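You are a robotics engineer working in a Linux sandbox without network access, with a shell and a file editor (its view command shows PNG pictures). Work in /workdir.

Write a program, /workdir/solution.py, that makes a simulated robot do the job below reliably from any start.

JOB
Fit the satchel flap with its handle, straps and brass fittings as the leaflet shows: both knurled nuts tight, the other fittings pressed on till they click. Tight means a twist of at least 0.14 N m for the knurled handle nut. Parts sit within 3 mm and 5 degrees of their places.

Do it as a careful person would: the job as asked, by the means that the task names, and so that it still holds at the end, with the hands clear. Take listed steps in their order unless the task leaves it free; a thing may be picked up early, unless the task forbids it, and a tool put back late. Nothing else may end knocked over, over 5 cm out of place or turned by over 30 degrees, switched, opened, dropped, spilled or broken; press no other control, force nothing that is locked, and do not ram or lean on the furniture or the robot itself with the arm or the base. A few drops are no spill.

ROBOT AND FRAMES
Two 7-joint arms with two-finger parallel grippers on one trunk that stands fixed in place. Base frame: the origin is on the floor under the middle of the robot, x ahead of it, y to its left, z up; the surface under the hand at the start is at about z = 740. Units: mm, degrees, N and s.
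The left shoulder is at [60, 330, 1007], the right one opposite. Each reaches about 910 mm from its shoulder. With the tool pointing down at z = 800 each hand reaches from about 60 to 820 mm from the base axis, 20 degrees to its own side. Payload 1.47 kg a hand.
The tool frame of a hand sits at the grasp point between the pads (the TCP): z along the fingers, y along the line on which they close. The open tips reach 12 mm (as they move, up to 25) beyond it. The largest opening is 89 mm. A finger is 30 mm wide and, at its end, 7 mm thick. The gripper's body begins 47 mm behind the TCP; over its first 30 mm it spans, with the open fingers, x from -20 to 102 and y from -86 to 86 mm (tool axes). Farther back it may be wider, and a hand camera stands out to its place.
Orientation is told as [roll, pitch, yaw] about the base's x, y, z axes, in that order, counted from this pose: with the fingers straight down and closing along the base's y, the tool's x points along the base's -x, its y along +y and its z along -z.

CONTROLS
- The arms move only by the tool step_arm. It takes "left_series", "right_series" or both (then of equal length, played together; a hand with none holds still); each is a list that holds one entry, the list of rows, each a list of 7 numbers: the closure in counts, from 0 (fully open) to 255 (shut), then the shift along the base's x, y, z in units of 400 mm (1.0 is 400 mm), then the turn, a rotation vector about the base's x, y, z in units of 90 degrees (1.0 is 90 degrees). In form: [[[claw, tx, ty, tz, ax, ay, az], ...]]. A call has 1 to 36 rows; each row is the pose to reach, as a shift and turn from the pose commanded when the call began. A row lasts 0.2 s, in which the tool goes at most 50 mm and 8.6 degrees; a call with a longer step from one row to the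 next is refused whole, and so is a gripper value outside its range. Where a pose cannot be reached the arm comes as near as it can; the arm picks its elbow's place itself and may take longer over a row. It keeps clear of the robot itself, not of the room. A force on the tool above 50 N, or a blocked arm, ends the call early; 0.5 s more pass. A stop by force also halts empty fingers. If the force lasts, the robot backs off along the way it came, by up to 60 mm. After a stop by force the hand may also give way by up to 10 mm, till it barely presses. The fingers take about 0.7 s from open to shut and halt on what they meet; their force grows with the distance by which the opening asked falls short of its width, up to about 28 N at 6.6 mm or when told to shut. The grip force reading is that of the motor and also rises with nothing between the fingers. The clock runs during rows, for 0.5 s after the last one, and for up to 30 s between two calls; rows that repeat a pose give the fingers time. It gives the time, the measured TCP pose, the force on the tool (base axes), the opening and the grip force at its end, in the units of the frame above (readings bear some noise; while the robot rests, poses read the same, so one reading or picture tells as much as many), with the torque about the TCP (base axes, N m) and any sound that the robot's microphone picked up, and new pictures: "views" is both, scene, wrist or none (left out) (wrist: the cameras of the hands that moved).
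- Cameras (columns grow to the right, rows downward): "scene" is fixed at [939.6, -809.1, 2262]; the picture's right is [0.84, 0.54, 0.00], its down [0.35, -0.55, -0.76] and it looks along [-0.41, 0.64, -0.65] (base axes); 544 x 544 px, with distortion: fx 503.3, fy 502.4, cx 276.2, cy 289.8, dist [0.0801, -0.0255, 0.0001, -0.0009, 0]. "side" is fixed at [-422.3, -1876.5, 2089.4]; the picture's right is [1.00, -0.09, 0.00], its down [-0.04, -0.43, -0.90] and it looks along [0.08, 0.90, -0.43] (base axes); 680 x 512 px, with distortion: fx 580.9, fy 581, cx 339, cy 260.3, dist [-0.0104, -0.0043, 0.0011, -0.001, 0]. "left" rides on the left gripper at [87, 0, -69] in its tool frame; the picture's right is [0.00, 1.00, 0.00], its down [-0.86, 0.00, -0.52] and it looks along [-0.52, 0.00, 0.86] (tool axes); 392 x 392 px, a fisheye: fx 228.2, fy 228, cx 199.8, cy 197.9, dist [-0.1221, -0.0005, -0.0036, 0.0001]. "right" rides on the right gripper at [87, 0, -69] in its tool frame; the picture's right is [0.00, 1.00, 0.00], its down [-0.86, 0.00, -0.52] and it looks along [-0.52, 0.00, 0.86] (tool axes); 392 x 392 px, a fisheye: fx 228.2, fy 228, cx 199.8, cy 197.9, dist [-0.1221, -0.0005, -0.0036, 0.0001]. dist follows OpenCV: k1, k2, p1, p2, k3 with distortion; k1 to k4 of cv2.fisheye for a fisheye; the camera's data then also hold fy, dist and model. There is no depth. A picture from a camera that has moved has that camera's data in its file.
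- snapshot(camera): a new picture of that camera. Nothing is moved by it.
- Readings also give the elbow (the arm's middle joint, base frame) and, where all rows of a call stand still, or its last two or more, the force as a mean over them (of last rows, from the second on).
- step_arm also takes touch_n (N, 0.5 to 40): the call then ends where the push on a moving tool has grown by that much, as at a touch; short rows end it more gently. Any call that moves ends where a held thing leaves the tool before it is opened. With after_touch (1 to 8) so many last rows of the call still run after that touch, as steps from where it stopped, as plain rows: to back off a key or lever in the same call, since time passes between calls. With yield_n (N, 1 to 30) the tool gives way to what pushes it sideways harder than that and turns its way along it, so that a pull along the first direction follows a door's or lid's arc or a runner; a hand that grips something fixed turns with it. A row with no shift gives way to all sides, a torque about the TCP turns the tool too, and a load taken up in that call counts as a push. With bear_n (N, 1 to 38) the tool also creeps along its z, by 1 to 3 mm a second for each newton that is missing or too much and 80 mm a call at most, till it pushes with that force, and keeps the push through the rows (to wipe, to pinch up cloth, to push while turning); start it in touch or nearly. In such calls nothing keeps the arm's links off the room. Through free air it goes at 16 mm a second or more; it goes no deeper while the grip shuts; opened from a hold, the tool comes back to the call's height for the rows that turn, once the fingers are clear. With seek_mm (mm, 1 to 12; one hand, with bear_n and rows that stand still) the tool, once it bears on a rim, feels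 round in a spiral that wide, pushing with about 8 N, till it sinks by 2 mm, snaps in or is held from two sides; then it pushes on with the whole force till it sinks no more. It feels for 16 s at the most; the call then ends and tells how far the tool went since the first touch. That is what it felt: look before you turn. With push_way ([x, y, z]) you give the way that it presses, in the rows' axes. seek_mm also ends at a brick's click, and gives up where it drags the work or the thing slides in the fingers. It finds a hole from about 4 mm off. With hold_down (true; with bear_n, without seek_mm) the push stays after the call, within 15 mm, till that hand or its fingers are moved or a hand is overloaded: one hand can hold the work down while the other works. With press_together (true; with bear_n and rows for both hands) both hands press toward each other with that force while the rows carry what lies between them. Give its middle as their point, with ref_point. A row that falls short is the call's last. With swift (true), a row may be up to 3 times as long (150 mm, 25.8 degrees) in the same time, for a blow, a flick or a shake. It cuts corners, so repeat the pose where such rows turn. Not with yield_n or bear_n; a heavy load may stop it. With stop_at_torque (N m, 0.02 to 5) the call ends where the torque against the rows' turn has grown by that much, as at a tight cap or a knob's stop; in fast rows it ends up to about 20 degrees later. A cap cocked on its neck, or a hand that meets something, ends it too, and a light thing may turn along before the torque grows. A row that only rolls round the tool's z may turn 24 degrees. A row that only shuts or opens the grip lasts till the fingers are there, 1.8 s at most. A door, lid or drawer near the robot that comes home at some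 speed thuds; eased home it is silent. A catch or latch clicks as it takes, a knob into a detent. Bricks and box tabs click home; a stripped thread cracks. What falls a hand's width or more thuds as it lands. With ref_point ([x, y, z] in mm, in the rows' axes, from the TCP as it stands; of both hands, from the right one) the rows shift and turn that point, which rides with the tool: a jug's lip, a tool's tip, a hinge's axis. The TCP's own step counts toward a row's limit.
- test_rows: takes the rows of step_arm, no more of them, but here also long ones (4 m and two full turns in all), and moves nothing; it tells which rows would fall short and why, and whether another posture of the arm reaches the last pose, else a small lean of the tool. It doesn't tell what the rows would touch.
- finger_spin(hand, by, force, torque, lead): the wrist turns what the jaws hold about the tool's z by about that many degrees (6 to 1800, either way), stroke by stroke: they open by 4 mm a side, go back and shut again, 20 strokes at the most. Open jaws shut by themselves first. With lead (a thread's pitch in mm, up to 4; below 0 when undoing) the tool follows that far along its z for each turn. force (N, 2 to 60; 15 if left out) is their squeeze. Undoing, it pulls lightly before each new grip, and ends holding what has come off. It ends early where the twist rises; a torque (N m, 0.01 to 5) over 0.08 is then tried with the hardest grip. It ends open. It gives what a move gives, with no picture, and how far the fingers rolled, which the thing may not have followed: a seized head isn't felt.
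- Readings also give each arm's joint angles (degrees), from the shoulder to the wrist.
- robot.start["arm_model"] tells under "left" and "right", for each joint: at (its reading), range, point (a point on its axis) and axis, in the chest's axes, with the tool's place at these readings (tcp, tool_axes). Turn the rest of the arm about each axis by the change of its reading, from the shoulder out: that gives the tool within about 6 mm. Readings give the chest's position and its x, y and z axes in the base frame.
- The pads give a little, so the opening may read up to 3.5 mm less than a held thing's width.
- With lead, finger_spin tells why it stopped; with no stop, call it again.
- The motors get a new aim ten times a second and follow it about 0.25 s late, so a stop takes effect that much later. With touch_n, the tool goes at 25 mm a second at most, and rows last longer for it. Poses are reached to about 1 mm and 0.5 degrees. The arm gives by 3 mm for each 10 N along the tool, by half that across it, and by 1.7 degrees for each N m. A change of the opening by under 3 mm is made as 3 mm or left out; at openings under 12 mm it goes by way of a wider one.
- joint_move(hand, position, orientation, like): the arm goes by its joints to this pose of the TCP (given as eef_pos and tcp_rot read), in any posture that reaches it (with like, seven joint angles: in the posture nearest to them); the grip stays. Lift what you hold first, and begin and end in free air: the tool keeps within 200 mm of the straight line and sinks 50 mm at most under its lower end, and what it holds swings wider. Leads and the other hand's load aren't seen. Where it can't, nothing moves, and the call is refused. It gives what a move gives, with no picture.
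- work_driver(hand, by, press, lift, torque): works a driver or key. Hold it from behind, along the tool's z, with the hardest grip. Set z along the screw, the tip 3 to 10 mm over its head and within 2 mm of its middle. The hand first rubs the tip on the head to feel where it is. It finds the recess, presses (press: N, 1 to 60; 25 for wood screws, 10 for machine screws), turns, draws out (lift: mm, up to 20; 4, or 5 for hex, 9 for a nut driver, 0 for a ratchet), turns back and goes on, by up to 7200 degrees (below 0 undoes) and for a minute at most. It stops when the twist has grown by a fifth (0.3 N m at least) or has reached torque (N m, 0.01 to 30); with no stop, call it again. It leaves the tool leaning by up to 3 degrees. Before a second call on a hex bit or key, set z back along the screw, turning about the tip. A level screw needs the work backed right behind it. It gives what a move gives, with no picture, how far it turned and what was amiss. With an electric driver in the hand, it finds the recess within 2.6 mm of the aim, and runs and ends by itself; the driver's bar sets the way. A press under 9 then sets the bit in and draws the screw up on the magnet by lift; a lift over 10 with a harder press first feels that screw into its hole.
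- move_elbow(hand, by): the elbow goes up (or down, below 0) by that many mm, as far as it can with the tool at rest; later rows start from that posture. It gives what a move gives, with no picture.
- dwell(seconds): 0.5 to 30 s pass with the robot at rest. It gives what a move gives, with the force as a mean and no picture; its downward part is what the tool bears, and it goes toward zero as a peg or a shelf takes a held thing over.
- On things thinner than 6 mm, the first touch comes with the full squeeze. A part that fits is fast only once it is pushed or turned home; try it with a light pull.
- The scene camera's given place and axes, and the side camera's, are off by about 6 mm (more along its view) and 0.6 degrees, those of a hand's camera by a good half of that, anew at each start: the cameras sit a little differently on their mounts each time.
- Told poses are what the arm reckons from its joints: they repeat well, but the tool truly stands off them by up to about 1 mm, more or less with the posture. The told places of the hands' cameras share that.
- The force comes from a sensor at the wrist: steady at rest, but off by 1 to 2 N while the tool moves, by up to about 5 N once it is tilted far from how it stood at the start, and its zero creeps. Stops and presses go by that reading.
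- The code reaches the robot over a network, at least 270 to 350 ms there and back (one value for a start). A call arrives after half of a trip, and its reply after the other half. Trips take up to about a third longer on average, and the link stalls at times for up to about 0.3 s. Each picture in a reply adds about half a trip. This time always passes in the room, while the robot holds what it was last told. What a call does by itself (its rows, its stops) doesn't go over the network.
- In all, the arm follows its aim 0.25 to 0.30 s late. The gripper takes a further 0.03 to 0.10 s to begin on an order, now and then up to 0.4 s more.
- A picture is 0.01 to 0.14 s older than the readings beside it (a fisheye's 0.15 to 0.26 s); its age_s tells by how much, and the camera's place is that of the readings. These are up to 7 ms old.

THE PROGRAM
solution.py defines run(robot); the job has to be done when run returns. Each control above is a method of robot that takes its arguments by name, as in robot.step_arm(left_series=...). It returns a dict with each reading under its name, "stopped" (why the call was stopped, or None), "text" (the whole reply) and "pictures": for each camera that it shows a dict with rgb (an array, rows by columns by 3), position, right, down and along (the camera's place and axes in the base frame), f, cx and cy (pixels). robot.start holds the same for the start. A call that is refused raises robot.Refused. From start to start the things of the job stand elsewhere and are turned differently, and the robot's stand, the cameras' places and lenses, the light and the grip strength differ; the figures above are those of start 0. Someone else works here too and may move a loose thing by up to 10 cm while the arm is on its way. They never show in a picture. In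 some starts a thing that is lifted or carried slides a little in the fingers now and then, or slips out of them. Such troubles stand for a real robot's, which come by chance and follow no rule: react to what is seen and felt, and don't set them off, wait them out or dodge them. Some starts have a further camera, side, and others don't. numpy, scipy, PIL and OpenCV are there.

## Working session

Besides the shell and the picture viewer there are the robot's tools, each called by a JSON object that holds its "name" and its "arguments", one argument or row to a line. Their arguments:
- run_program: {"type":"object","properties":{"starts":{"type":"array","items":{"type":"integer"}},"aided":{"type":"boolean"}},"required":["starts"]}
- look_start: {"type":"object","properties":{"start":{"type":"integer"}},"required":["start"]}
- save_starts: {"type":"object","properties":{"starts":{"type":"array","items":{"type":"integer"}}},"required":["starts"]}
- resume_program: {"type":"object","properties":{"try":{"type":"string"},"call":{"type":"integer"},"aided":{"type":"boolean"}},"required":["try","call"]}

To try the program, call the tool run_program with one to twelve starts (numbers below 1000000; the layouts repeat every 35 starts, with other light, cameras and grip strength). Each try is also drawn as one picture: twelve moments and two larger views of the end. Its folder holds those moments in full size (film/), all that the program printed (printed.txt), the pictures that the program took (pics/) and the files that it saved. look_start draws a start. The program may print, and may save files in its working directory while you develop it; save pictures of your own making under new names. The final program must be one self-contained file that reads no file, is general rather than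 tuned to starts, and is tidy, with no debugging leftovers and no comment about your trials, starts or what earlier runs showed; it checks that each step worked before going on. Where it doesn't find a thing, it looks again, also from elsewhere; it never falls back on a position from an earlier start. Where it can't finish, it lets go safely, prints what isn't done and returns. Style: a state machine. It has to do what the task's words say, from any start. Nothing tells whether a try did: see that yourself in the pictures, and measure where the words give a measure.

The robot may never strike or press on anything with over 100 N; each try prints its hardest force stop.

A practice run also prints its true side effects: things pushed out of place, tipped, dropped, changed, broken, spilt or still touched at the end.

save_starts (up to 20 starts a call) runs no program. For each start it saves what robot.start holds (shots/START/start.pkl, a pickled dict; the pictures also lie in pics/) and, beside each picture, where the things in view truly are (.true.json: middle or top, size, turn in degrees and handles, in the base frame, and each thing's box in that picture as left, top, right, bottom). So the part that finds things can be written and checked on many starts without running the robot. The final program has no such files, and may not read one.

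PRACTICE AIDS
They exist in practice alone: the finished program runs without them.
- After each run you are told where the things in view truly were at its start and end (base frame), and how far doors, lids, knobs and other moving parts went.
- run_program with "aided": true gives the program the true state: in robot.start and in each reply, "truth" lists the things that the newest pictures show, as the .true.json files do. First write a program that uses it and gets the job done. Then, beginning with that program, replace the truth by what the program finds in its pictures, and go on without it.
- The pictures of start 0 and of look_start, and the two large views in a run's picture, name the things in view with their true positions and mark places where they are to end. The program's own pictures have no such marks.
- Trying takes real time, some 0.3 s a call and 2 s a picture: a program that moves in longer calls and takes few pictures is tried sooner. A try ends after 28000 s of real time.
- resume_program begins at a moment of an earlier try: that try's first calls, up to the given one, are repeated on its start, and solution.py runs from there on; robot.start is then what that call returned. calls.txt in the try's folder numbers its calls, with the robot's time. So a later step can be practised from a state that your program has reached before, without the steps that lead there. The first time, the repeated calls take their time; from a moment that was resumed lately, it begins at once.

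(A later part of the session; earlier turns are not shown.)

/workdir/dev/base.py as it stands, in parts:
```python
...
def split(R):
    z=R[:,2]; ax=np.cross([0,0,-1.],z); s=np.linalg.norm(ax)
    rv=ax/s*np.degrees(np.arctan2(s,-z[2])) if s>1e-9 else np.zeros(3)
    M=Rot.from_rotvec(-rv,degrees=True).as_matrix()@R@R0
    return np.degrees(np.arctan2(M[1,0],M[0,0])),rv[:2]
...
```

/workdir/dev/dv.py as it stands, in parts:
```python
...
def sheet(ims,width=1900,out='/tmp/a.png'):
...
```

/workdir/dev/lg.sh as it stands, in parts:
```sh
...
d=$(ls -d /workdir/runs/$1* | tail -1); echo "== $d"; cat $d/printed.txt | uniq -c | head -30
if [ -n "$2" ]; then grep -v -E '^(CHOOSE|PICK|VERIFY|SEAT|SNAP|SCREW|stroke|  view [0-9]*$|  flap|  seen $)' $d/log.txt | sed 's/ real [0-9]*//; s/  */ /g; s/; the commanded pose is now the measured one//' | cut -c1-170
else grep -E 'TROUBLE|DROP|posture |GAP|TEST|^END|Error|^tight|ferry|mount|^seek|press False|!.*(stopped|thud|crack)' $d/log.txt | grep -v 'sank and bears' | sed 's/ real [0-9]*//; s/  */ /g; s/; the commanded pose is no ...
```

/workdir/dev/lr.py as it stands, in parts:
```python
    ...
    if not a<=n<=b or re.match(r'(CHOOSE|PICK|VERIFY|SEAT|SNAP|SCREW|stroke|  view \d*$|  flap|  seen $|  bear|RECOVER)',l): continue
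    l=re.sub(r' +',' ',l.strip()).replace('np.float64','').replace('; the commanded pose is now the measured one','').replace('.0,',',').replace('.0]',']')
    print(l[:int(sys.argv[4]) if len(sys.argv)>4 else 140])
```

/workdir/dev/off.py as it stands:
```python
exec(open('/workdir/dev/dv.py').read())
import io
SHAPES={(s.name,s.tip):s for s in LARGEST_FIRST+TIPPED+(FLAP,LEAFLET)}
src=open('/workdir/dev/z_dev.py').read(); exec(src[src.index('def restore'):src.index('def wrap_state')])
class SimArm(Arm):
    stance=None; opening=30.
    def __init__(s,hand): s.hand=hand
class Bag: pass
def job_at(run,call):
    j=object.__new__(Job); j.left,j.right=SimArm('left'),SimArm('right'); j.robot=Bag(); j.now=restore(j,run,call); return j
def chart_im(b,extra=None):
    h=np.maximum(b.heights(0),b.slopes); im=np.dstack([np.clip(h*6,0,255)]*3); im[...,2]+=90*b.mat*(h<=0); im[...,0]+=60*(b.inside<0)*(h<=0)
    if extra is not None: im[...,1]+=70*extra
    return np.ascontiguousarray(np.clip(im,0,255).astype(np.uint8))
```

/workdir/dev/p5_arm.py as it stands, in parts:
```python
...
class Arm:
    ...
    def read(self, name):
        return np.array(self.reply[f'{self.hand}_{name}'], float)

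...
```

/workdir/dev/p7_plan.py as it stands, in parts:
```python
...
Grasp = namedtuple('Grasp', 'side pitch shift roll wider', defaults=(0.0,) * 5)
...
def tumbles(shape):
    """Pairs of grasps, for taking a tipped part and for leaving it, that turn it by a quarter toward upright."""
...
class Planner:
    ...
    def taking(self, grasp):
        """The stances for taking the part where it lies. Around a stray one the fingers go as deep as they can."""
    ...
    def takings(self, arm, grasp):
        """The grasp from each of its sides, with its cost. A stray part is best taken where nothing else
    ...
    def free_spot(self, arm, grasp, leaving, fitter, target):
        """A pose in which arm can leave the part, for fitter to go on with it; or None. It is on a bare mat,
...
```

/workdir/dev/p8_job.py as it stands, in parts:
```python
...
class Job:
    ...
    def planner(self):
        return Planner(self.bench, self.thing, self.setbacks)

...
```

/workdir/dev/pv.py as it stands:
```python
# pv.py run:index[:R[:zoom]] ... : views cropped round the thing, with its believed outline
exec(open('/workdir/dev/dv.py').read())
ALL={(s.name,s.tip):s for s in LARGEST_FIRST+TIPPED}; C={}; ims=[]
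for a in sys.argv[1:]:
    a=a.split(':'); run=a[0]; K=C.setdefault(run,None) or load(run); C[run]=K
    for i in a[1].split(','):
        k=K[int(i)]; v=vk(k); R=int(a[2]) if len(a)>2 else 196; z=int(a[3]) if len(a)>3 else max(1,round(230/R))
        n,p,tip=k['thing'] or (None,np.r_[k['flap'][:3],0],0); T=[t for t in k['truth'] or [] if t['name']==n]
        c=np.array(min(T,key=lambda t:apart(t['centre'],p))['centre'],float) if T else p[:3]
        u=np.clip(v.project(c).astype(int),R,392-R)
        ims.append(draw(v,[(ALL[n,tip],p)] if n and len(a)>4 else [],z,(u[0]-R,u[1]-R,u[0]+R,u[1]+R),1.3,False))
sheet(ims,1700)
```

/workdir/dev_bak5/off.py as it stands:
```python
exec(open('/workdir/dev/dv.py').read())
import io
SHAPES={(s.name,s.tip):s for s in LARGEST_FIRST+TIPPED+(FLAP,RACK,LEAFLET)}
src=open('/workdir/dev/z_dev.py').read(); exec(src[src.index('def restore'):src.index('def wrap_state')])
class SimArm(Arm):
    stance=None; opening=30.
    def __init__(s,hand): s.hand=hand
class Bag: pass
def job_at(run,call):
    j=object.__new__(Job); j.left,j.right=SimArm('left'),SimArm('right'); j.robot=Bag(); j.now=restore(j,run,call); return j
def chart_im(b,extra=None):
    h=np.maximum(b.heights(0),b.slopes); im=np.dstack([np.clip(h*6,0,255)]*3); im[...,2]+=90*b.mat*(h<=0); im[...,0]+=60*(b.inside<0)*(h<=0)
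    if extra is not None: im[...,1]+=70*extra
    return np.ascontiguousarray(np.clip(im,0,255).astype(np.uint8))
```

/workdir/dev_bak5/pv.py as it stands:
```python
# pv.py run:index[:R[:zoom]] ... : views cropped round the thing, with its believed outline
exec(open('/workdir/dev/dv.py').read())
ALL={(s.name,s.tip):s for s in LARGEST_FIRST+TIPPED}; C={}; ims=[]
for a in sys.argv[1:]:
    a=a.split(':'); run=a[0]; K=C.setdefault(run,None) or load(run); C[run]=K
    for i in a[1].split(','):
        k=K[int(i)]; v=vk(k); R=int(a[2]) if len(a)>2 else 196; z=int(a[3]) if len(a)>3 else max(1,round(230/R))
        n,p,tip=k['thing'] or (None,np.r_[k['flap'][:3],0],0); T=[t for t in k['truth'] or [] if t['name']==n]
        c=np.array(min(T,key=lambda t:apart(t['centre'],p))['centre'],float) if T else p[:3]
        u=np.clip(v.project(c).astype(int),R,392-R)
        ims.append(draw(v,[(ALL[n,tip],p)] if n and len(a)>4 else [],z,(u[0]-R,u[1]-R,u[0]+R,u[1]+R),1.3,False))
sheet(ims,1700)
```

{"name": "run_program", "arguments": {
  "starts": [0,1,17,19,6,14,16,12],
  "aided": true
}}

```text
start 0: the program ran to its end; ended at 1614 s after 706 calls; force stops 0; side effects: none; picture: runs/039_start0/film.png
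truly, at the start (base frame, mm): satchel flap middle [705.0, 327.0, 753.0], turned -92.0 degrees; handle bar middle [668.0, 582.0, 756.0], turned -27.0 degrees; pointed strap middle [696.0, 635.0, 756.0], turned -117.0 degrees; pointed strap middle [724.0, 688.0, 756.0], turned -117.0 degrees; ring tab middle [772.0, 74.0, 758.0], turned 15.0 degrees; ring tab middle [787.0, 16.0, 758.0], turned 15.0 degrees; rolled handle middle [469.0, 365.0, 765.0], turned 77.0 degrees; knurled handle nut middle [681.0, 18.0, 748.0], turned -6.0 degrees; strap keeper middle [522.0, 156.0, 744.0], turned -16.0 degrees; knurled handle nut middle [576.0, 113.0, 748.0], turned -29.0 degrees; strap keeper middle [552.0, -18.0, 744.0], turned 101.0 degrees; rivet cap middle [592.0, -144.0, 745.0], turned -18.0 degrees; rivet cap middle [514.0, 235.0, 745.0], turned -162.0 degrees; rivet cap middle [558.0, -171.0, 745.0], turned 103.0 degrees; rivet cap middle [500.0, 90.0, 745.0], turned 18.0 degrees; oval turn lock middle [608.0, 52.0, 749.0], turned 110.0 degrees
truly, at the end (base frame, mm): satchel flap middle [683.0, 332.0, 753.0], turned -92.0 degrees; handle bar middle [753.0, 329.0, 747.0], turned 88.0 degrees; pointed strap middle [621.0, 249.0, 747.0], turned -92.0 degrees; pointed strap middle [627.0, 418.0, 747.0], turned -91.0 degrees; ring tab middle [748.0, 215.0, 753.0], turned -92.0 degrees; ring tab middle [757.0, 444.0, 753.0], turned 88.0 degrees; rolled handle middle [753.0, 330.0, 778.0], turned 88.0 degrees; knurled handle nut middle [755.0, 416.0, 765.0], turned 30.0 degrees; strap keeper middle [608.0, 250.0, 750.0], turned -92.0 degrees; knurled handle nut middle [750.0, 244.0, 765.0], turned 114.0 degrees; strap keeper middle [614.0, 419.0, 750.0], turned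 -92.0 degrees; rivet cap middle [690.0, 417.0, 754.0], turned 49.0 degrees; rivet cap middle [749.0, 212.0, 758.0], turned 144.0 degrees; rivet cap middle [648.0, 248.0, 754.0], turned 111.0 degrees; rivet cap middle [653.0, 418.0, 754.0], turned 177.0 degrees; rivet cap middle [757.0, 448.0, 758.0], turned -103.0 degrees
align: dropped
align: dropped
align: dropped
align: dropped
align: dropped
align: dropped
align: dropped
align: dropped
align: dropped
align: dropped

start 1: the program ran to its end; ended at 714 s after 228 calls; force stops 0; side effects: none; picture: runs/039_start1/film.png
truly, at the start (base frame, mm): satchel flap middle [648.0, 294.0, 753.0], turned -91.0 degrees; handle bar middle [636.0, 522.0, 756.0], turned -10.0 degrees; pointed strap middle [647.0, 581.0, 756.0], turned -100.0 degrees; pointed strap middle [657.0, 640.0, 756.0], turned -100.0 degrees; ring tab middle [716.0, 63.0, 758.0], turned 8.0 degrees; ring tab middle [724.0, 3.0, 758.0], turned 8.0 degrees; rolled handle middle [462.0, 321.0, 765.0], turned 86.0 degrees; knurled handle nut middle [627.0, -186.0, 748.0], turned -162.0 degrees; strap keeper middle [501.0, 127.0, 744.0], turned -177.0 degrees; knurled handle nut middle [877.0, -52.0, 748.0], turned -97.0 degrees; strap keeper middle [676.0, -114.0, 744.0], turned 32.0 degrees; rivet cap middle [422.0, 129.0, 745.0], turned 38.0 degrees; rivet cap middle [547.0, -212.0, 745.0], turned 119.0 degrees; rivet cap middle [503.0, 161.0, 745.0], turned 12.0 degrees; oval turn lock middle [506.0, 1.0, 749.0], turned -95.0 degrees; name card frame middle [552.0, -141.0, 744.0], turned -3.0 degrees
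truly, at the end (base frame, mm): satchel flap middle [648.0, 294.0, 753.0], turned -91.0 degrees; handle bar middle [718.0, 293.0, 747.0], turned -91.0 degrees; pointed strap middle [647.0, 581.0, 756.0], turned -100.0 degrees; pointed strap middle [657.0, 640.0, 756.0], turned -100.0 degrees; ring tab middle [716.0, 178.0, 753.0], turned -91.0 degrees; ring tab middle [720.0, 408.0, 753.0], turned 89.0 degrees; rolled handle middle [627.0, 310.0, 754.0], turned -74.0 degrees; knurled handle nut middle [627.0, -186.0, 748.0], turned -162.0 degrees; strap keeper middle [501.0, 127.0, 744.0], turned -177.0 degrees; knurled handle nut middle [877.0, -52.0, 748.0], turned -97.0 degrees; strap keeper middle [676.0, -114.0, 744.0], turned 32.0 degrees; rivet cap middle [756.0, -52.0, 745.0], turned 96.0 degrees; rivet cap middle [547.0, -212.0, 745.0], turned 119.0 degrees; rivet cap middle [626.0, 114.0, 745.0], turned -136.0 degrees; rivet cap middle [629.0, 45.0, 745.0], turned -137.0 degrees; oval turn lock middle [506.0, 1.0, 749.0], turned -95.0 degrees
align: dropped
align: dropped
pick: the fingers did not close on the ring tab
align: dropped
align: dropped
approach: the rolled handle is out of reach
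approach: the rolled handle is out of reach
approach: the rolled handle is out of reach
approach: the rolled handle is out of reach
approach: the rolled handle is out of reach
approach: the rolled handle is out of reach
approach: the rolled handle is out of reach
approach: the rolled handle is out of reach
approach: the rolled handle is out of reach
approach: the rolled handle is out of reach
approach: the rolled handle is out of reach
not done: rolled handle
not done: knurled handle nut
not done: knurled handle nut
not done: pointed strap
not done: pointed strap
not done: rivet cap
not done: rivet cap
not done: rivet cap
not done: rivet cap
not done: rivet cap
not done: rivet cap
not done: strap keeper
not done: strap keeper
not done: name card frame
not done: oval turn lock

start 17: the program ran to its end; ended at 2069 s after 836 calls; force stops 0; side effects: none; picture: runs/039_start17/film.png
truly, at the start (base frame, mm): satchel flap middle [649.0, 210.0, 753.0], turned -89.0 degrees; handle bar middle [570.0, 446.0, 756.0], turned 14.0 degrees; pointed strap middle [557.0, 504.0, 756.0], turned -76.0 degrees; pointed strap middle [542.0, 562.0, 756.0], turned -76.0 degrees; ring tab middle [685.0, -3.0, 758.0], turned 14.0 degrees; ring tab middle [700.0, -61.0, 758.0], turned 14.0 degrees; rolled handle middle [436.0, 171.0, 765.0], turned 78.0 degrees; knurled handle nut middle [415.0, -99.0, 748.0], turned 153.0 degrees; strap keeper middle [486.0, -92.0, 744.0], turned 129.0 degrees; knurled handle nut middle [772.0, -182.0, 748.0], turned -156.0 degrees; strap keeper middle [530.0, 25.0, 744.0], turned 1.0 degrees; rivet cap middle [510.0, 271.0, 745.0], turned -43.0 degrees; rivet cap middle [515.0, -15.0, 745.0], turned 133.0 degrees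; rivet cap middle [497.0, 74.0, 745.0], turned -136.0 degrees; oval turn lock middle [651.0, -235.0, 749.0], turned -70.0 degrees; name card frame middle [560.0, -111.0, 744.0], turned 156.0 degrees
truly, at the end (base frame, mm): satchel flap middle [644.0, 208.0, 753.0], turned -89.0 degrees; handle bar middle [714.0, 209.0, 747.0], turned -89.0 degrees; pointed strap middle [587.0, 123.0, 747.0], turned -89.0 degrees; pointed strap middle [585.0, 292.0, 747.0], turned -89.0 degrees; ring tab middle [715.0, 95.0, 753.0], turned -90.0 degrees; ring tab middle [713.0, 323.0, 753.0], turned 91.0 degrees; rolled handle middle [715.0, 210.0, 778.0], turned 90.0 degrees; knurled handle nut middle [715.0, 123.0, 765.0], turned -107.0 degrees; strap keeper middle [571.0, 293.0, 750.0], turned 91.0 degrees; knurled handle nut middle [713.0, 295.0, 765.0], turned -97.0 degrees; strap keeper middle [573.0, 122.0, 749.0], turned -89.0 degrees; rivet cap middle [716.0, 91.0, 758.0], turned -159.0 degrees; rivet cap middle [611.0, 293.0, 754.0], turned -84.0 degrees; rivet cap middle [650.0, 124.0, 754.0], turned -4.0 degrees; rivet cap middle [713.0, 327.0, 758.0], turned -69.0 degrees; rivet cap middle [613.0, 123.0, 754.0], turned -22.0 degrees
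align: dropped
set_down: the part slipped out of the fingers
align: the part slipped out of the fingers
align: dropped
align: dropped
align: dropped
pick: the fingers did not close on the pointed strap
pick: the fingers did not close on the rivet cap
align: dropped
verify: the rivet cap does not sit at its place
align: dropped
align: dropped
align: dropped
align: dropped
align: dropped
snap: the strap keeper did not click
align: dropped
align: dropped

start 19: the program ran to its end; ended at 2422 s after 967 calls; force stops 0; side effects: none; picture: runs/039_start19/film.png
truly, at the start (base frame, mm): satchel flap middle [598.0, 273.0, 753.0], turned -97.0 degrees; handle bar middle [606.0, 520.0, 756.0], turned 1.0 degrees; pointed strap middle [605.0, 580.0, 756.0], turned -89.0 degrees; pointed strap middle [604.0, 640.0, 756.0], turned -89.0 degrees; ring tab middle [677.0, 41.0, 758.0], turned 10.0 degrees; ring tab middle [687.0, -18.0, 758.0], turned 10.0 degrees; rolled handle middle [406.0, 412.0, 765.0], turned -71.0 degrees; knurled handle nut middle [388.0, -158.0, 748.0], turned -92.0 degrees; strap keeper middle [589.0, 31.0, 744.0], turned 58.0 degrees; knurled handle nut middle [382.0, 69.0, 748.0], turned -107.0 degrees; strap keeper middle [762.0, -86.0, 744.0], turned 77.0 degrees; rivet cap middle [634.0, 91.0, 745.0], turned -101.0 degrees; rivet cap middle [421.0, 218.0, 745.0], turned 62.0 degrees; rivet cap middle [369.0, 236.0, 745.0], turned -26.0 degrees; rivet cap middle [480.0, -23.0, 745.0], turned 77.0 degrees; rivet cap middle [609.0, -95.0, 745.0], turned 75.0 degrees
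truly, at the end (base frame, mm): satchel flap middle [602.0, 273.0, 753.0], turned -100.0 degrees; handle bar middle [671.0, 261.0, 747.0], turned 80.0 degrees; pointed strap middle [529.0, 199.0, 747.0], turned -100.0 degrees; pointed strap middle [559.0, 366.0, 747.0], turned -99.0 degrees; ring tab middle [651.0, 148.0, 753.0], turned -100.0 degrees; ring tab middle [691.0, 372.0, 753.0], turned 80.0 degrees; rolled handle middle [671.0, 261.0, 778.0], turned -100.0 degrees; knurled handle nut middle [686.0, 345.0, 765.0], turned 42.0 degrees; strap keeper middle [516.0, 201.0, 750.0], turned -100.0 degrees; knurled handle nut middle [656.0, 176.0, 765.0], turned -158.0 degrees; strap keeper middle [517.0, 51.0, 750.0], turned -8.0 degrees; rivet cap middle [621.0, 355.0, 754.0], turned -20.0 degrees; rivet cap middle [691.0, 377.0, 758.0], turned -115.0 degrees; rivet cap middle [650.0, 144.0, 758.0], turned 155.0 degrees; rivet cap middle [555.0, 194.0, 754.0], turned -34.0 degrees; rivet cap middle [585.0, 362.0, 754.0], turned 121.0 degrees
align: dropped
align: dropped
align: dropped
align: dropped
align: the part slipped out of the fingers
align: the part slipped out of the fingers
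pick: the fingers did not close on the rivet cap
align: dropped
verify: the rivet cap does not sit at its place
align: dropped
align: dropped
align: dropped
choose: no strap keeper is to be seen
choose: no strap keeper is to be seen
choose: no strap keeper is to be seen
choose: no strap keeper is to be seen
choose: no strap keeper is to be seen
choose: no strap keeper is to be seen
choose: no strap keeper is to be seen
choose: no strap keeper is to be seen
choose: no strap keeper is to be seen
choose: no strap keeper is to be seen
choose: no strap keeper is to be seen
not done: strap keeper
not done: name card frame
not done: oval turn lock

start 6: the program ran to its end; ended at 1663 s after 686 calls; force stops 0; side effects: none; picture: runs/039_start6/film.png
truly, at the start (base frame, mm): satchel flap middle [589.0, 268.0, 753.0], turned -90.0 degrees; handle bar middle [512.0, 532.0, 756.0], turned -9.0 degrees; pointed strap middle [522.0, 591.0, 756.0], turned -99.0 degrees; pointed strap middle [532.0, 650.0, 756.0], turned -99.0 degrees; ring tab middle [656.0, 23.0, 758.0], turned -9.0 degrees; ring tab middle [647.0, -36.0, 758.0], turned -9.0 degrees; rolled handle middle [408.0, 354.0, 765.0], turned 85.0 degrees; knurled handle nut middle [591.0, -101.0, 748.0], turned 11.0 degrees; strap keeper middle [778.0, -21.0, 744.0], turned 155.0 degrees; knurled handle nut middle [782.0, -179.0, 748.0], turned 36.0 degrees; strap keeper middle [725.0, 38.0, 744.0], turned -71.0 degrees; rivet cap middle [485.0, 98.0, 745.0], turned -64.0 degrees; rivet cap middle [363.0, 106.0, 745.0], turned 41.0 degrees; rivet cap middle [436.0, 179.0, 745.0], turned 145.0 degrees; oval turn lock middle [562.0, -155.0, 749.0], turned 176.0 degrees; name card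 frame middle [471.0, -172.0, 744.0], turned 70.0 degrees
truly, at the end (base frame, mm): satchel flap middle [589.0, 270.0, 753.0], turned -91.0 degrees; handle bar middle [659.0, 269.0, 747.0], turned -91.0 degrees; pointed strap middle [530.0, 185.0, 747.0], turned -91.0 degrees; pointed strap middle [532.0, 355.0, 747.0], turned -90.0 degrees; ring tab middle [658.0, 155.0, 753.0], turned -91.0 degrees; ring tab middle [662.0, 384.0, 753.0], turned 89.0 degrees; rolled handle middle [659.0, 270.0, 778.0], turned -91.0 degrees; knurled handle nut middle [658.0, 183.0, 765.0], turned 118.0 degrees; strap keeper middle [518.0, 356.0, 750.0], turned -90.0 degrees; knurled handle nut middle [660.0, 355.0, 765.0], turned -69.0 degrees; strap keeper middle [516.0, 186.0, 750.0], turned -90.0 degrees; rivet cap middle [593.0, 185.0, 754.0], turned 143.0 degrees; rivet cap middle [558.0, 355.0, 754.0], turned -57.0 degrees; rivet cap middle [658.0, 151.0, 758.0], turned -95.0 degrees; rivet cap middle [661.0, 387.0, 758.0], turned 24.0 degrees; rivet cap middle [556.0, 185.0, 754.0], turned -173.0 degrees
align: dropped
align: dropped
align: dropped
align: dropped
align: dropped
align: dropped
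align: dropped
align: dropped
align: dropped

start 14: the program ran to its end; ended at 880 s after 283 calls; force stops 0; side effects: none; picture: runs/039_start14/film.png
truly, at the start (base frame, mm): satchel flap middle [663.0, 241.0, 753.0], turned -86.0 degrees; handle bar middle [613.0, 460.0, 756.0], turned -6.0 degrees; pointed strap middle [620.0, 519.0, 756.0], turned -96.0 degrees; pointed strap middle [627.0, 579.0, 756.0], turned -96.0 degrees; ring tab middle [696.0, 13.0, 758.0], turned 0.0 degrees; ring tab middle [696.0, -47.0, 758.0], turned 0.0 degrees; rolled handle middle [449.0, 310.0, 765.0], turned -90.0 degrees; knurled handle nut middle [492.0, 33.0, 748.0], turned -6.0 degrees; strap keeper middle [774.0, -144.0, 744.0], turned 33.0 degrees; knurled handle nut middle [514.0, -144.0, 748.0], turned -18.0 degrees; strap keeper middle [811.0, 20.0, 744.0], turned -54.0 degrees; rivet cap middle [417.0, 73.0, 745.0], turned 67.0 degrees; rivet cap middle [490.0, 237.0, 745.0], turned 122.0 degrees; rivet cap middle [497.0, -191.0, 745.0], turned 33.0 degrees; rivet cap middle [460.0, 106.0, 745.0], turned -3.0 degrees; rivet cap middle [399.0, 215.0, 745.0], turned 131.0 degrees
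truly, at the end (base frame, mm): satchel flap middle [663.0, 241.0, 753.0], turned -86.0 degrees; handle bar middle [733.0, 245.0, 747.0], turned -86.0 degrees; pointed strap middle [620.0, 519.0, 756.0], turned -96.0 degrees; pointed strap middle [627.0, 579.0, 756.0], turned -96.0 degrees; ring tab middle [740.0, 132.0, 753.0], turned -86.0 degrees; ring tab middle [726.0, 359.0, 753.0], turned 94.0 degrees; rolled handle middle [718.0, 252.0, 756.0], turned -88.0 degrees; knurled handle nut middle [492.0, 33.0, 748.0], turned -6.0 degrees; strap keeper middle [774.0, -144.0, 744.0], turned 33.0 degrees; knurled handle nut middle [514.0, -144.0, 748.0], turned -18.0 degrees; strap keeper middle [811.0, 20.0, 744.0], turned -54.0 degrees; rivet cap middle [490.0, 237.0, 745.0], turned 122.0 degrees; rivet cap middle [497.0, -191.0, 745.0], turned 33.0 degrees; rivet cap middle [621.0, 15.0, 745.0], turned -127.0 degrees; oval turn lock middle [442.0, -105.0, 749.0], turned 115.0 degrees; name card frame middle [536.0, -53.0, 744.0], turned 50.0 degrees
align: dropped
approach: the handle bar does not stay where it is seen
align: dropped
verify: the ring tab does not sit at its place
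pick: the fingers did not close on the ring tab
pick: the fingers did not close on the ring tab
align: dropped
pick: the fingers did not close on the ring tab
align: dropped
approach: the rolled handle is out of reach
approach: the rolled handle is out of reach
approach: the rolled handle is out of reach
approach: the rolled handle is out of reach
approach: the rolled handle is out of reach
approach: the rolled handle is out of reach
approach: the rolled handle is out of reach
approach: the rolled handle is out of reach
approach: the rolled handle is out of reach
approach: the rolled handle is out of reach
approach: the rolled handle is out of reach
not done: rolled handle
not done: knurled handle nut
not done: knurled handle nut
not done: pointed strap
not done: pointed strap
not done: rivet cap
not done: rivet cap
not done: rivet cap
not done: rivet cap
not done: rivet cap
not done: rivet cap
not done: strap keeper
not done: strap keeper
not done: name card frame
not done: oval turn lock

start 16: the program ran to its end; ended at 1715 s after 730 calls; force stops 0; side effects: none; picture: runs/039_start16/film.png
truly, at the start (base frame, mm): satchel flap middle [671.0, 287.0, 753.0], turned -96.0 degrees; handle bar middle [648.0, 500.0, 756.0], turned 12.0 degrees; pointed strap middle [637.0, 559.0, 756.0], turned -78.0 degrees; pointed strap middle [624.0, 618.0, 756.0], turned -78.0 degrees; ring tab middle [742.0, 82.0, 758.0], turned 5.0 degrees; ring tab middle [747.0, 22.0, 758.0], turned 5.0 degrees; rolled handle middle [486.0, 328.0, 765.0], turned -85.0 degrees; knurled handle nut middle [869.0, -37.0, 748.0], turned 148.0 degrees; strap keeper middle [523.0, 97.0, 744.0], turned 18.0 degrees; knurled handle nut middle [758.0, -98.0,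 748.0], turned -165.0 degrees; strap keeper middle [457.0, 157.0, 744.0], turned 83.0 degrees; oval turn lock middle [636.0, 87.0, 749.0], turned -39.0 degrees; name card frame middle [526.0, -84.0, 744.0], turned 34.0 degrees; paint roller middle [610.0, -270.0, 764.0], turned -90.0 degrees; roller cradle middle [610.0, -270.0, 754.0], turned -90.0 degrees; paint wiper middle [550.0, -360.0, 751.0], turned -90.0 degrees
truly, at the end (base frame, mm): satchel flap middle [672.0, 286.0, 753.0], turned -100.0 degrees; handle bar middle [741.0, 274.0, 747.0], turned 80.0 degrees; pointed strap middle [599.0, 213.0, 747.0], turned -100.0 degrees; pointed strap middle [627.0, 379.0, 747.0], turned -100.0 degrees; ring tab middle [721.0, 162.0, 753.0], turned -99.0 degrees; ring tab middle [761.0, 386.0, 753.0], turned 80.0 degrees; rolled handle middle [741.0, 275.0, 778.0], turned -100.0 degrees; knurled handle nut middle [755.0, 359.0, 765.0], turned -38.0 degrees; strap keeper middle [615.0, 382.0, 750.0], turned 80.0 degrees; knurled handle nut middle [726.0, 190.0, 765.0], turned -59.0 degrees; strap keeper middle [586.0, 214.0, 750.0], turned 81.0 degrees; rivet cap middle [626.0, 208.0, 754.0], turned -23.0 degrees; rivet cap middle [691.0, 369.0, 754.0], turned -106.0 degrees; rivet cap middle [760.0, 391.0, 758.0], turned 60.0 degrees; rivet cap middle [654.0, 375.0, 754.0], turned -125.0 degrees; rivet cap middle [721.0, 158.0, 758.0], turned 17.0 degrees
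align: dropped
align: dropped
align: dropped
align: dropped
align: dropped
align: dropped
align: dropped
align: dropped
verify: the rivet cap does not sit at its place
align: dropped
align: dropped
align: dropped

start 12: the program ran to its end; ended at 495 s after 166 calls; force stops 0; side effects: none; picture: runs/039_start12/film.png
truly, at the start (base frame, mm): satchel flap middle [545.0, 197.0, 753.0], turned -99.0 degrees; handle bar middle [438.0, 435.0, 756.0], turned 15.0 degrees; pointed strap middle [424.0, 493.0, 756.0], turned -75.0 degrees; pointed strap middle [408.0, 551.0, 756.0], turned -75.0 degrees; ring tab middle [614.0, -20.0, 758.0], turned 0.0 degrees; ring tab middle [614.0, -80.0, 758.0], turned 0.0 degrees; rolled handle middle [355.0, 164.0, 765.0], turned 112.0 degrees; knurled handle nut middle [370.0, -82.0, 748.0], turned -47.0 degrees; strap keeper middle [410.0, -220.0, 744.0], turned -11.0 degrees; knurled handle nut middle [479.0, -149.0, 748.0], turned 27.0 degrees; strap keeper middle [489.0, -211.0, 744.0], turned -134.0 degrees; rivet cap middle [461.0, -78.0, 745.0], turned 46.0 degrees; rivet cap middle [369.0, -28.0, 745.0], turned -158.0 degrees; rivet cap middle [521.0, -65.0, 745.0], turned -104.0 degrees; rivet cap middle [507.0, -18.0, 745.0], turned -134.0 degrees; rivet cap middle [432.0, -9.0, 745.0], turned 50.0 degrees
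truly, at the end (base frame, mm): satchel flap middle [545.0, 197.0, 753.0], turned -99.0 degrees; handle bar middle [667.0, 182.0, 742.0], turned -100.0 degrees; pointed strap middle [424.0, 493.0, 756.0], turned -75.0 degrees; pointed strap middle [408.0, 551.0, 756.0], turned -75.0 degrees; ring tab middle [614.0, -20.0, 758.0], turned 0.0 degrees; ring tab middle [614.0, -80.0, 758.0], turned 0.0 degrees; rolled handle middle [355.0, 164.0, 765.0], turned 112.0 degrees; knurled handle nut middle [370.0, -82.0, 748.0], turned -47.0 degrees; strap keeper middle [410.0, -220.0, 744.0], turned -11.0 degrees; knurled handle nut middle [479.0, -149.0, 748.0], turned 27.0 degrees; strap keeper middle [489.0, -211.0, 744.0], turned -134.0 degrees; rivet cap middle [369.0, -28.0, 745.0], turned -158.0 degrees; rivet cap middle [683.0, -71.0, 745.0], turned -116.0 degrees; oval turn lock middle [324.0, -223.0, 749.0], turned 32.0 degrees; name card frame middle [646.0, -160.0, 744.0], turned 61.0 degrees; strap rest middle [423.0, 493.0, 747.0], turned -75.0 degrees
align: dropped
verify: the handle bar does not sit at its place
align: the part slipped out of the fingers
align: the part slipped out of the fingers
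verify: the handle bar does not sit at its place
pick: the fingers did not close on the handle bar
pick: the fingers did not close on the handle bar
pick: the fingers did not close on the handle bar
pick: the fingers did not close on the handle bar
pick: the fingers did not close on the handle bar
pick: the fingers did not close on the handle bar
pick: the fingers did not close on the handle bar
not done: handle bar
not done: ring tab
not done: ring tab
not done: rolled handle
not done: knurled handle nut
not done: knurled handle nut
not done: pointed strap
not done: pointed strap
not done: rivet cap
not done: rivet cap
not done: rivet cap
not done: rivet cap
not done: rivet cap
not done: rivet cap
not done: strap keeper
not done: strap keeper
not done: name card frame
not done: oval turn lock
```

```bash
cd /workdir; for s in 0 1 17 19 6 14 16 12; do d=runs/039_start$s; echo == $s; uniq -c $d/printed.txt | grep -v 'align: dropped'; grep -c DROP $d/log.txt; grep -E '^END|Error' $d/log.txt; grep GAP $d/log.txt | sort -k3 -n | head -1; done
```

```text
== 0
10
END 706 1613.8 2642 todo 0 cpu 158 MB 439
== 1
      1 pick: the fingers did not close on the ring tab
     11 approach: the rolled handle is out of reach
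      1 not done: rolled handle
      2 not done: knurled handle nut
      2 not done: pointed strap
      6 not done: rivet cap
      2 not done: strap keeper
      1 not done: name card frame
      1 not done: oval turn lock
4
END 228 713.4 1286 todo 15 cpu 289 MB 494
== 17
      1 set_down: the part slipped out of the fingers
      1 align: the part slipped out of the fingers
      1 pick: the fingers did not close on the pointed strap
      1 pick: the fingers did not close on the rivet cap
      1 verify: the rivet cap does not sit at its place
      1 snap: the strap keeper did not click
12
END 836 2068.4 2995 todo 0 cpu 194 MB 439
   GAP 394 5 [-1.0, 6.0, -12.0] [478.0, 431.0, 823.0]
== 19
      2 align: the part slipped out of the fingers
      1 pick: the fingers did not close on the rivet cap
      1 verify: the rivet cap does not sit at its place
     11 choose: no strap keeper is to be seen
      1 not done: strap keeper
      1 not done: name card frame
      1 not done: oval turn lock
8
END 967 2421.6 3136 todo 3 cpu 306 MB 468
== 6
9
END 686 1662.4 2747 todo 0 cpu 159 MB 475
== 14
      1 approach: the handle bar does not stay where it is seen
      1 verify: the ring tab does not sit at its place
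      2 pick: the fingers did not close on the ring tab
      1 pick: the fingers did not close on the ring tab
     11 approach: the rolled handle is out of reach
      1 not done: rolled handle
      2 not done: knurled handle nut
      2 not done: pointed strap
      6 not done: rivet cap
      2 not done: strap keeper
      1 not done: name card frame
      1 not done: oval turn lock
4
END 283 879.7 1500 todo 15 cpu 338 MB 487
   GAP 51 18 [-23.0, 30.0, -17.0] [489.0, 677.0, 790.0]
== 16
      1 verify: the rivet cap does not sit at its place
11
END 730 1715.2 2751 todo 0 cpu 174 MB 479
== 12
      1 verify: the handle bar does not sit at its place
      2 align: the part slipped out of the fingers
      1 verify: the handle bar does not sit at its place
      7 pick: the fingers did not close on the handle bar
      1 not done: handle bar
      2 not done: ring tab
      1 not done: rolled handle
      2 not done: knurled handle nut
      2 not done: pointed strap
      6 not done: rivet cap
      2 not done: strap keeper
      1 not done: name card frame
      1 not done: oval turn lock
1
END 166 494.7 940 todo 18 cpu 181 MB 532
```

```bash
cd /workdir && for s in 1 14; do grep -B5 -m1 'out of reach' runs/039_start$s/log.txt | sed 's/np.float64//g' | cut -c1-200; done; grep -A28 'DROP strap keeper' runs/039_start19/log.txt | tail -32 | sed 's/np.float64//g' | cut -c1-200 | grep -v 'view [0-9]*$'; grep -E 'DROP|TROUBLE|view [0-9]+ true|move|seen \[|grip|^PICK' runs/039_start12/log.txt | sed 's/np.float64//g; s/\.0//g' | sed -n 4,44p | cut -c1-150
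```

```text
RECOVER call 141 t 380 real 803 rolled handle
SEARCH call 144 t 384 real 809 rolled handle
  view 36 true [-56.  -14.9] z 739.0 776.1 yaw -74.0 -88.1 tilt 97
  seen 
APPROACH call 146 t 389 real 819 rolled handle
   TROUBLE Trouble('the rolled handle is out of reach')
RECOVER call 194 t 549 real 1044 rolled handle
SEARCH call 197 t 554 real 1048 rolled handle
  view 58 true [-5.4  6.6] z 744.0 775.8 yaw -88.0 93.7 tilt 92
  seen 
APPROACH call 199 t 558 real 1057 rolled handle
   TROUBLE Trouble('the rolled handle is out of reach')
   DROP strap keeper 696 [ 201.  -90.   12. -217.]
RECOVER call 696 t 1638 real 2601 strap keeper
SEARCH call 699 t 1643 real 2603 strap keeper
  view 122 true [ 39.7 -38.7] z 740.0 752.3 yaw -8.0 43.0 tilt 13
  seen 
  view 123 true [ 39.7 -38.7] z 740.0 752.3 yaw -8.0 43.0 tilt 13
  seen 
  view 124 true [ 39.7 -38.7] z 740.0 752.3 yaw -8.0 43.0 tilt 13
  seen 
SURVEY call 705 t 1656 real 2611 strap keeper
CALIBRATE call 717 t 1689 real 2633 
  mount [-2.12  2.04 -3.86 -0.12 -0.11 -0.19] [601.1 272.8 740.  260. ] 333
LIST_PARTS call 725 t 1711 real 2645 
  parts frame(501,54,740):0.45 lock(455,-91,740):0.53 [601.1 272.8 740.  260. ] [-2.12  2.04 -3.86 -0.12 -0.11 -0.19]
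CHOOSE call 725 t 1711 real 2651 
PICK call 22 t 94 real 373 handle bar
  grip 28 [-0.2 -0.3 -0.4 -0.   0.  -0. ]
   DROP handle bar 27 [   0.   70.   32. -360.]
  view 15 true [-18.7   2.2] z 745 771.6 yaw -99 -98.3 tilt 0
   TROUBLE Trouble('the handle bar does not sit at its place')
  view 16 true [-18.7   2.2] z 745 771.6 yaw -99 -98.3 tilt 0
  view 17 true [-0.2  1.4] z 745 747 yaw -99 -98.8 tilt 0
  seen [(0, [595, 187, 747, -99], (0.37)), (0, [595, 187, 747, 81], (0.36))]
  move 5 left 0 0 0 0 0 ferry0 tip0 [637. 488. 740.  80.] [595.4 186.7 747.  -98.8] J [12. 25.  3.]
PICK call 41 t 140 real 446 handle bar
  grip 28 [ 0.3 -0.3  0.4  0.  -0.2 -0. ]
  view 18 true [ 1.  -0.9] z 740 740 yaw 80 80 tilt 0
  seen [(0, [637, 487, 740, 80], (0.32)), (0, [637, 487, 740, 80], (0.32))]
  move 6 left 0 0 0 0 0  [614. 186. 745. 261.] [637.4 486.6 740.   79.8] J [ 13.  39. -36.]
PICK call 52 t 172 real 501 handle bar
  grip 28 [-0.3  0.4  0.4  0.2  0.4 -0.1]
   TROUBLE Trouble('the part slipped out of the fingers')
  view 19 true [-7.  48.1] z 745 772.5 yaw -94 -98.7 tilt 0
  view 20 true [-0.5  0.6] z 745 747 yaw -94 -94 tilt 0
  seen [(0, [607, 238, 747, -94], (0.38)), (0, [607, 238, 747, 86], (0.38))]
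  move 3 left 0 0 0 0 0 ferry0 tip0 [595. 488. 740. 300.] [607.4 238.  747.  -94.1] J [ 4. 25.  6.]
PICK call 66 t 211 real 555 handle bar
  grip 28 [ 0.3 -0.3  0.4  0.2 -0.   0.1]
  view 21 true [-1.   1.1] z 740 740 yaw -60 -60 tilt 0
  move 4 left 0 0 0 0 0  [614. 186. 745. 261.] [594.2 489.1 740.  299.8] J [-11.  27.  -6.]
PICK call 76 t 233 real 581 handle bar
  grip 28 [-0.5 -0.5  0.1  0.1  0.  -0. ]
   TROUBLE Trouble('the part slipped out of the fingers')
  view 22 true [36.2 -1.8] z 740 771.5 yaw -99 -98.4 tilt 15
   TROUBLE Trouble('the handle bar does not sit at its place')
  view 23 true [36.2 -1.8] z 740 771.5 yaw -99 -98.4 tilt 15
  seen [(0, [654, 184, 740, 81], (0.43)), (0, [653, 175, 747, 82], (0.26))]
  view 24 true [-0.   0.2] z 740 740 yaw -99 -98.6 tilt 15
  seen [(0, [654, 185, 740, -98], (0.39)), (0, [654, 185, 740, 82], (0.39)), (0, [675, 317, 740, 81], (0.24)), (0, [655, 194, 747, 81], (0.26)), (0, [
  move 56 left 0 0 39 0 0 ferry0 tip0 [581. 488. 740. 100.] [653.9 184.5 740.  -98.4] J [10. 37. 10.]
PICK call 93 t 270 real 621 handle bar
  grip 0 [ 0.3  0.1  0.  -0.  -0.1  0.1]
   TROUBLE Trouble('the fingers did not close on the handle bar')
  view 25 true [13.1 -2.5] z 740 740 yaw -100 -98.4 tilt 0
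  view 26 true [0.1 0.3] z 740 740 yaw -100 -100.1 tilt 0
  seen [(0, [667, 181, 740, -100], (0.35)), (0, [667, 181, 740, 80], (0.34))]
```

```bash
cd /workdir && python3 dev/pv.py 039_start1:36:110:2:1 039_start14:58:110:2:1 039_start19:122:60:4 039_start12:24,26:110:2:1; cp /tmp/a.png /tmp/b.png; cat > /tmp/o4.py <<'E'
exec(open('/workdir/dev/off.py').read())
ims=[]
for a in sys.argv[1:]:
    run,call=a.split(':'); j=job_at(run,int(call)); j.setbacks=1; p=j.planner(); t=j.thing; print(a,t.shape.tip,t.pose)
    for g,l in tumbles(t.shape): print(np.round(g),[round(c) for c,_ in p.takings(j.left,g)],p.taking(g),p.free_spot(j.left,g,l,j.left,j.target))
    print(sorted((round(c),np.round(g).tolist()) for s in np.linspace(-1,1,5) for c,g in p.takings(j.left,Grasp(t.shape.sides,0,s*t.shape.span)))[:3])
    print(p.free_spot(j.left,Grasp(0),Grasp(0),j.left,j.target))
    ims.append(chart_im(j.bench,p.taken==0))
sheet(ims)
E
python3 /tmp/o4.py 039_start1:146 039_start14:199
```

```text
039_start1:146 90 [ 624.5   311.57  747.   -257.6 ]
[  0.   0.   0. -12.   0.] [98] [ 603.27  306.91  774.29 -257.6     0.    -12.  ] [484.99 554.69 740.    60.  ]
[180.   0.   0.  12.   0.] [96] [603.27 306.91 774.29 -77.6    0.    12.  ] [484.99 554.69 740.    60.  ]
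[(24, [180.0, 0.0, -5.0, 0.0, 0.0]), (24, [180.0, 0.0, 5.0, 0.0, 0.0]), (25, [0.0, 0.0, 0.0, 0.0, 0.0])]
None
039_start14:199 90 [718.34 252.78 747.   -87.02]
[  0.   0.   0. -12.   0.] [1000012] [740.05 253.91 776.4  -87.02   0.   -12.  ] [505.52 629.13 740.    20.  ]
[180.   0.   0.  12.   0.] [1000012] [740.05 253.91 776.4   92.98   0.    12.  ] None
[(5, [0.0, 0.0, 0.0, 0.0, 0.0]), (7, [0.0, 0.0, -10.0, 0.0, 0.0]), (7, [0.0, 0.0, 10.0, 0.0, 0.0])]
None
```

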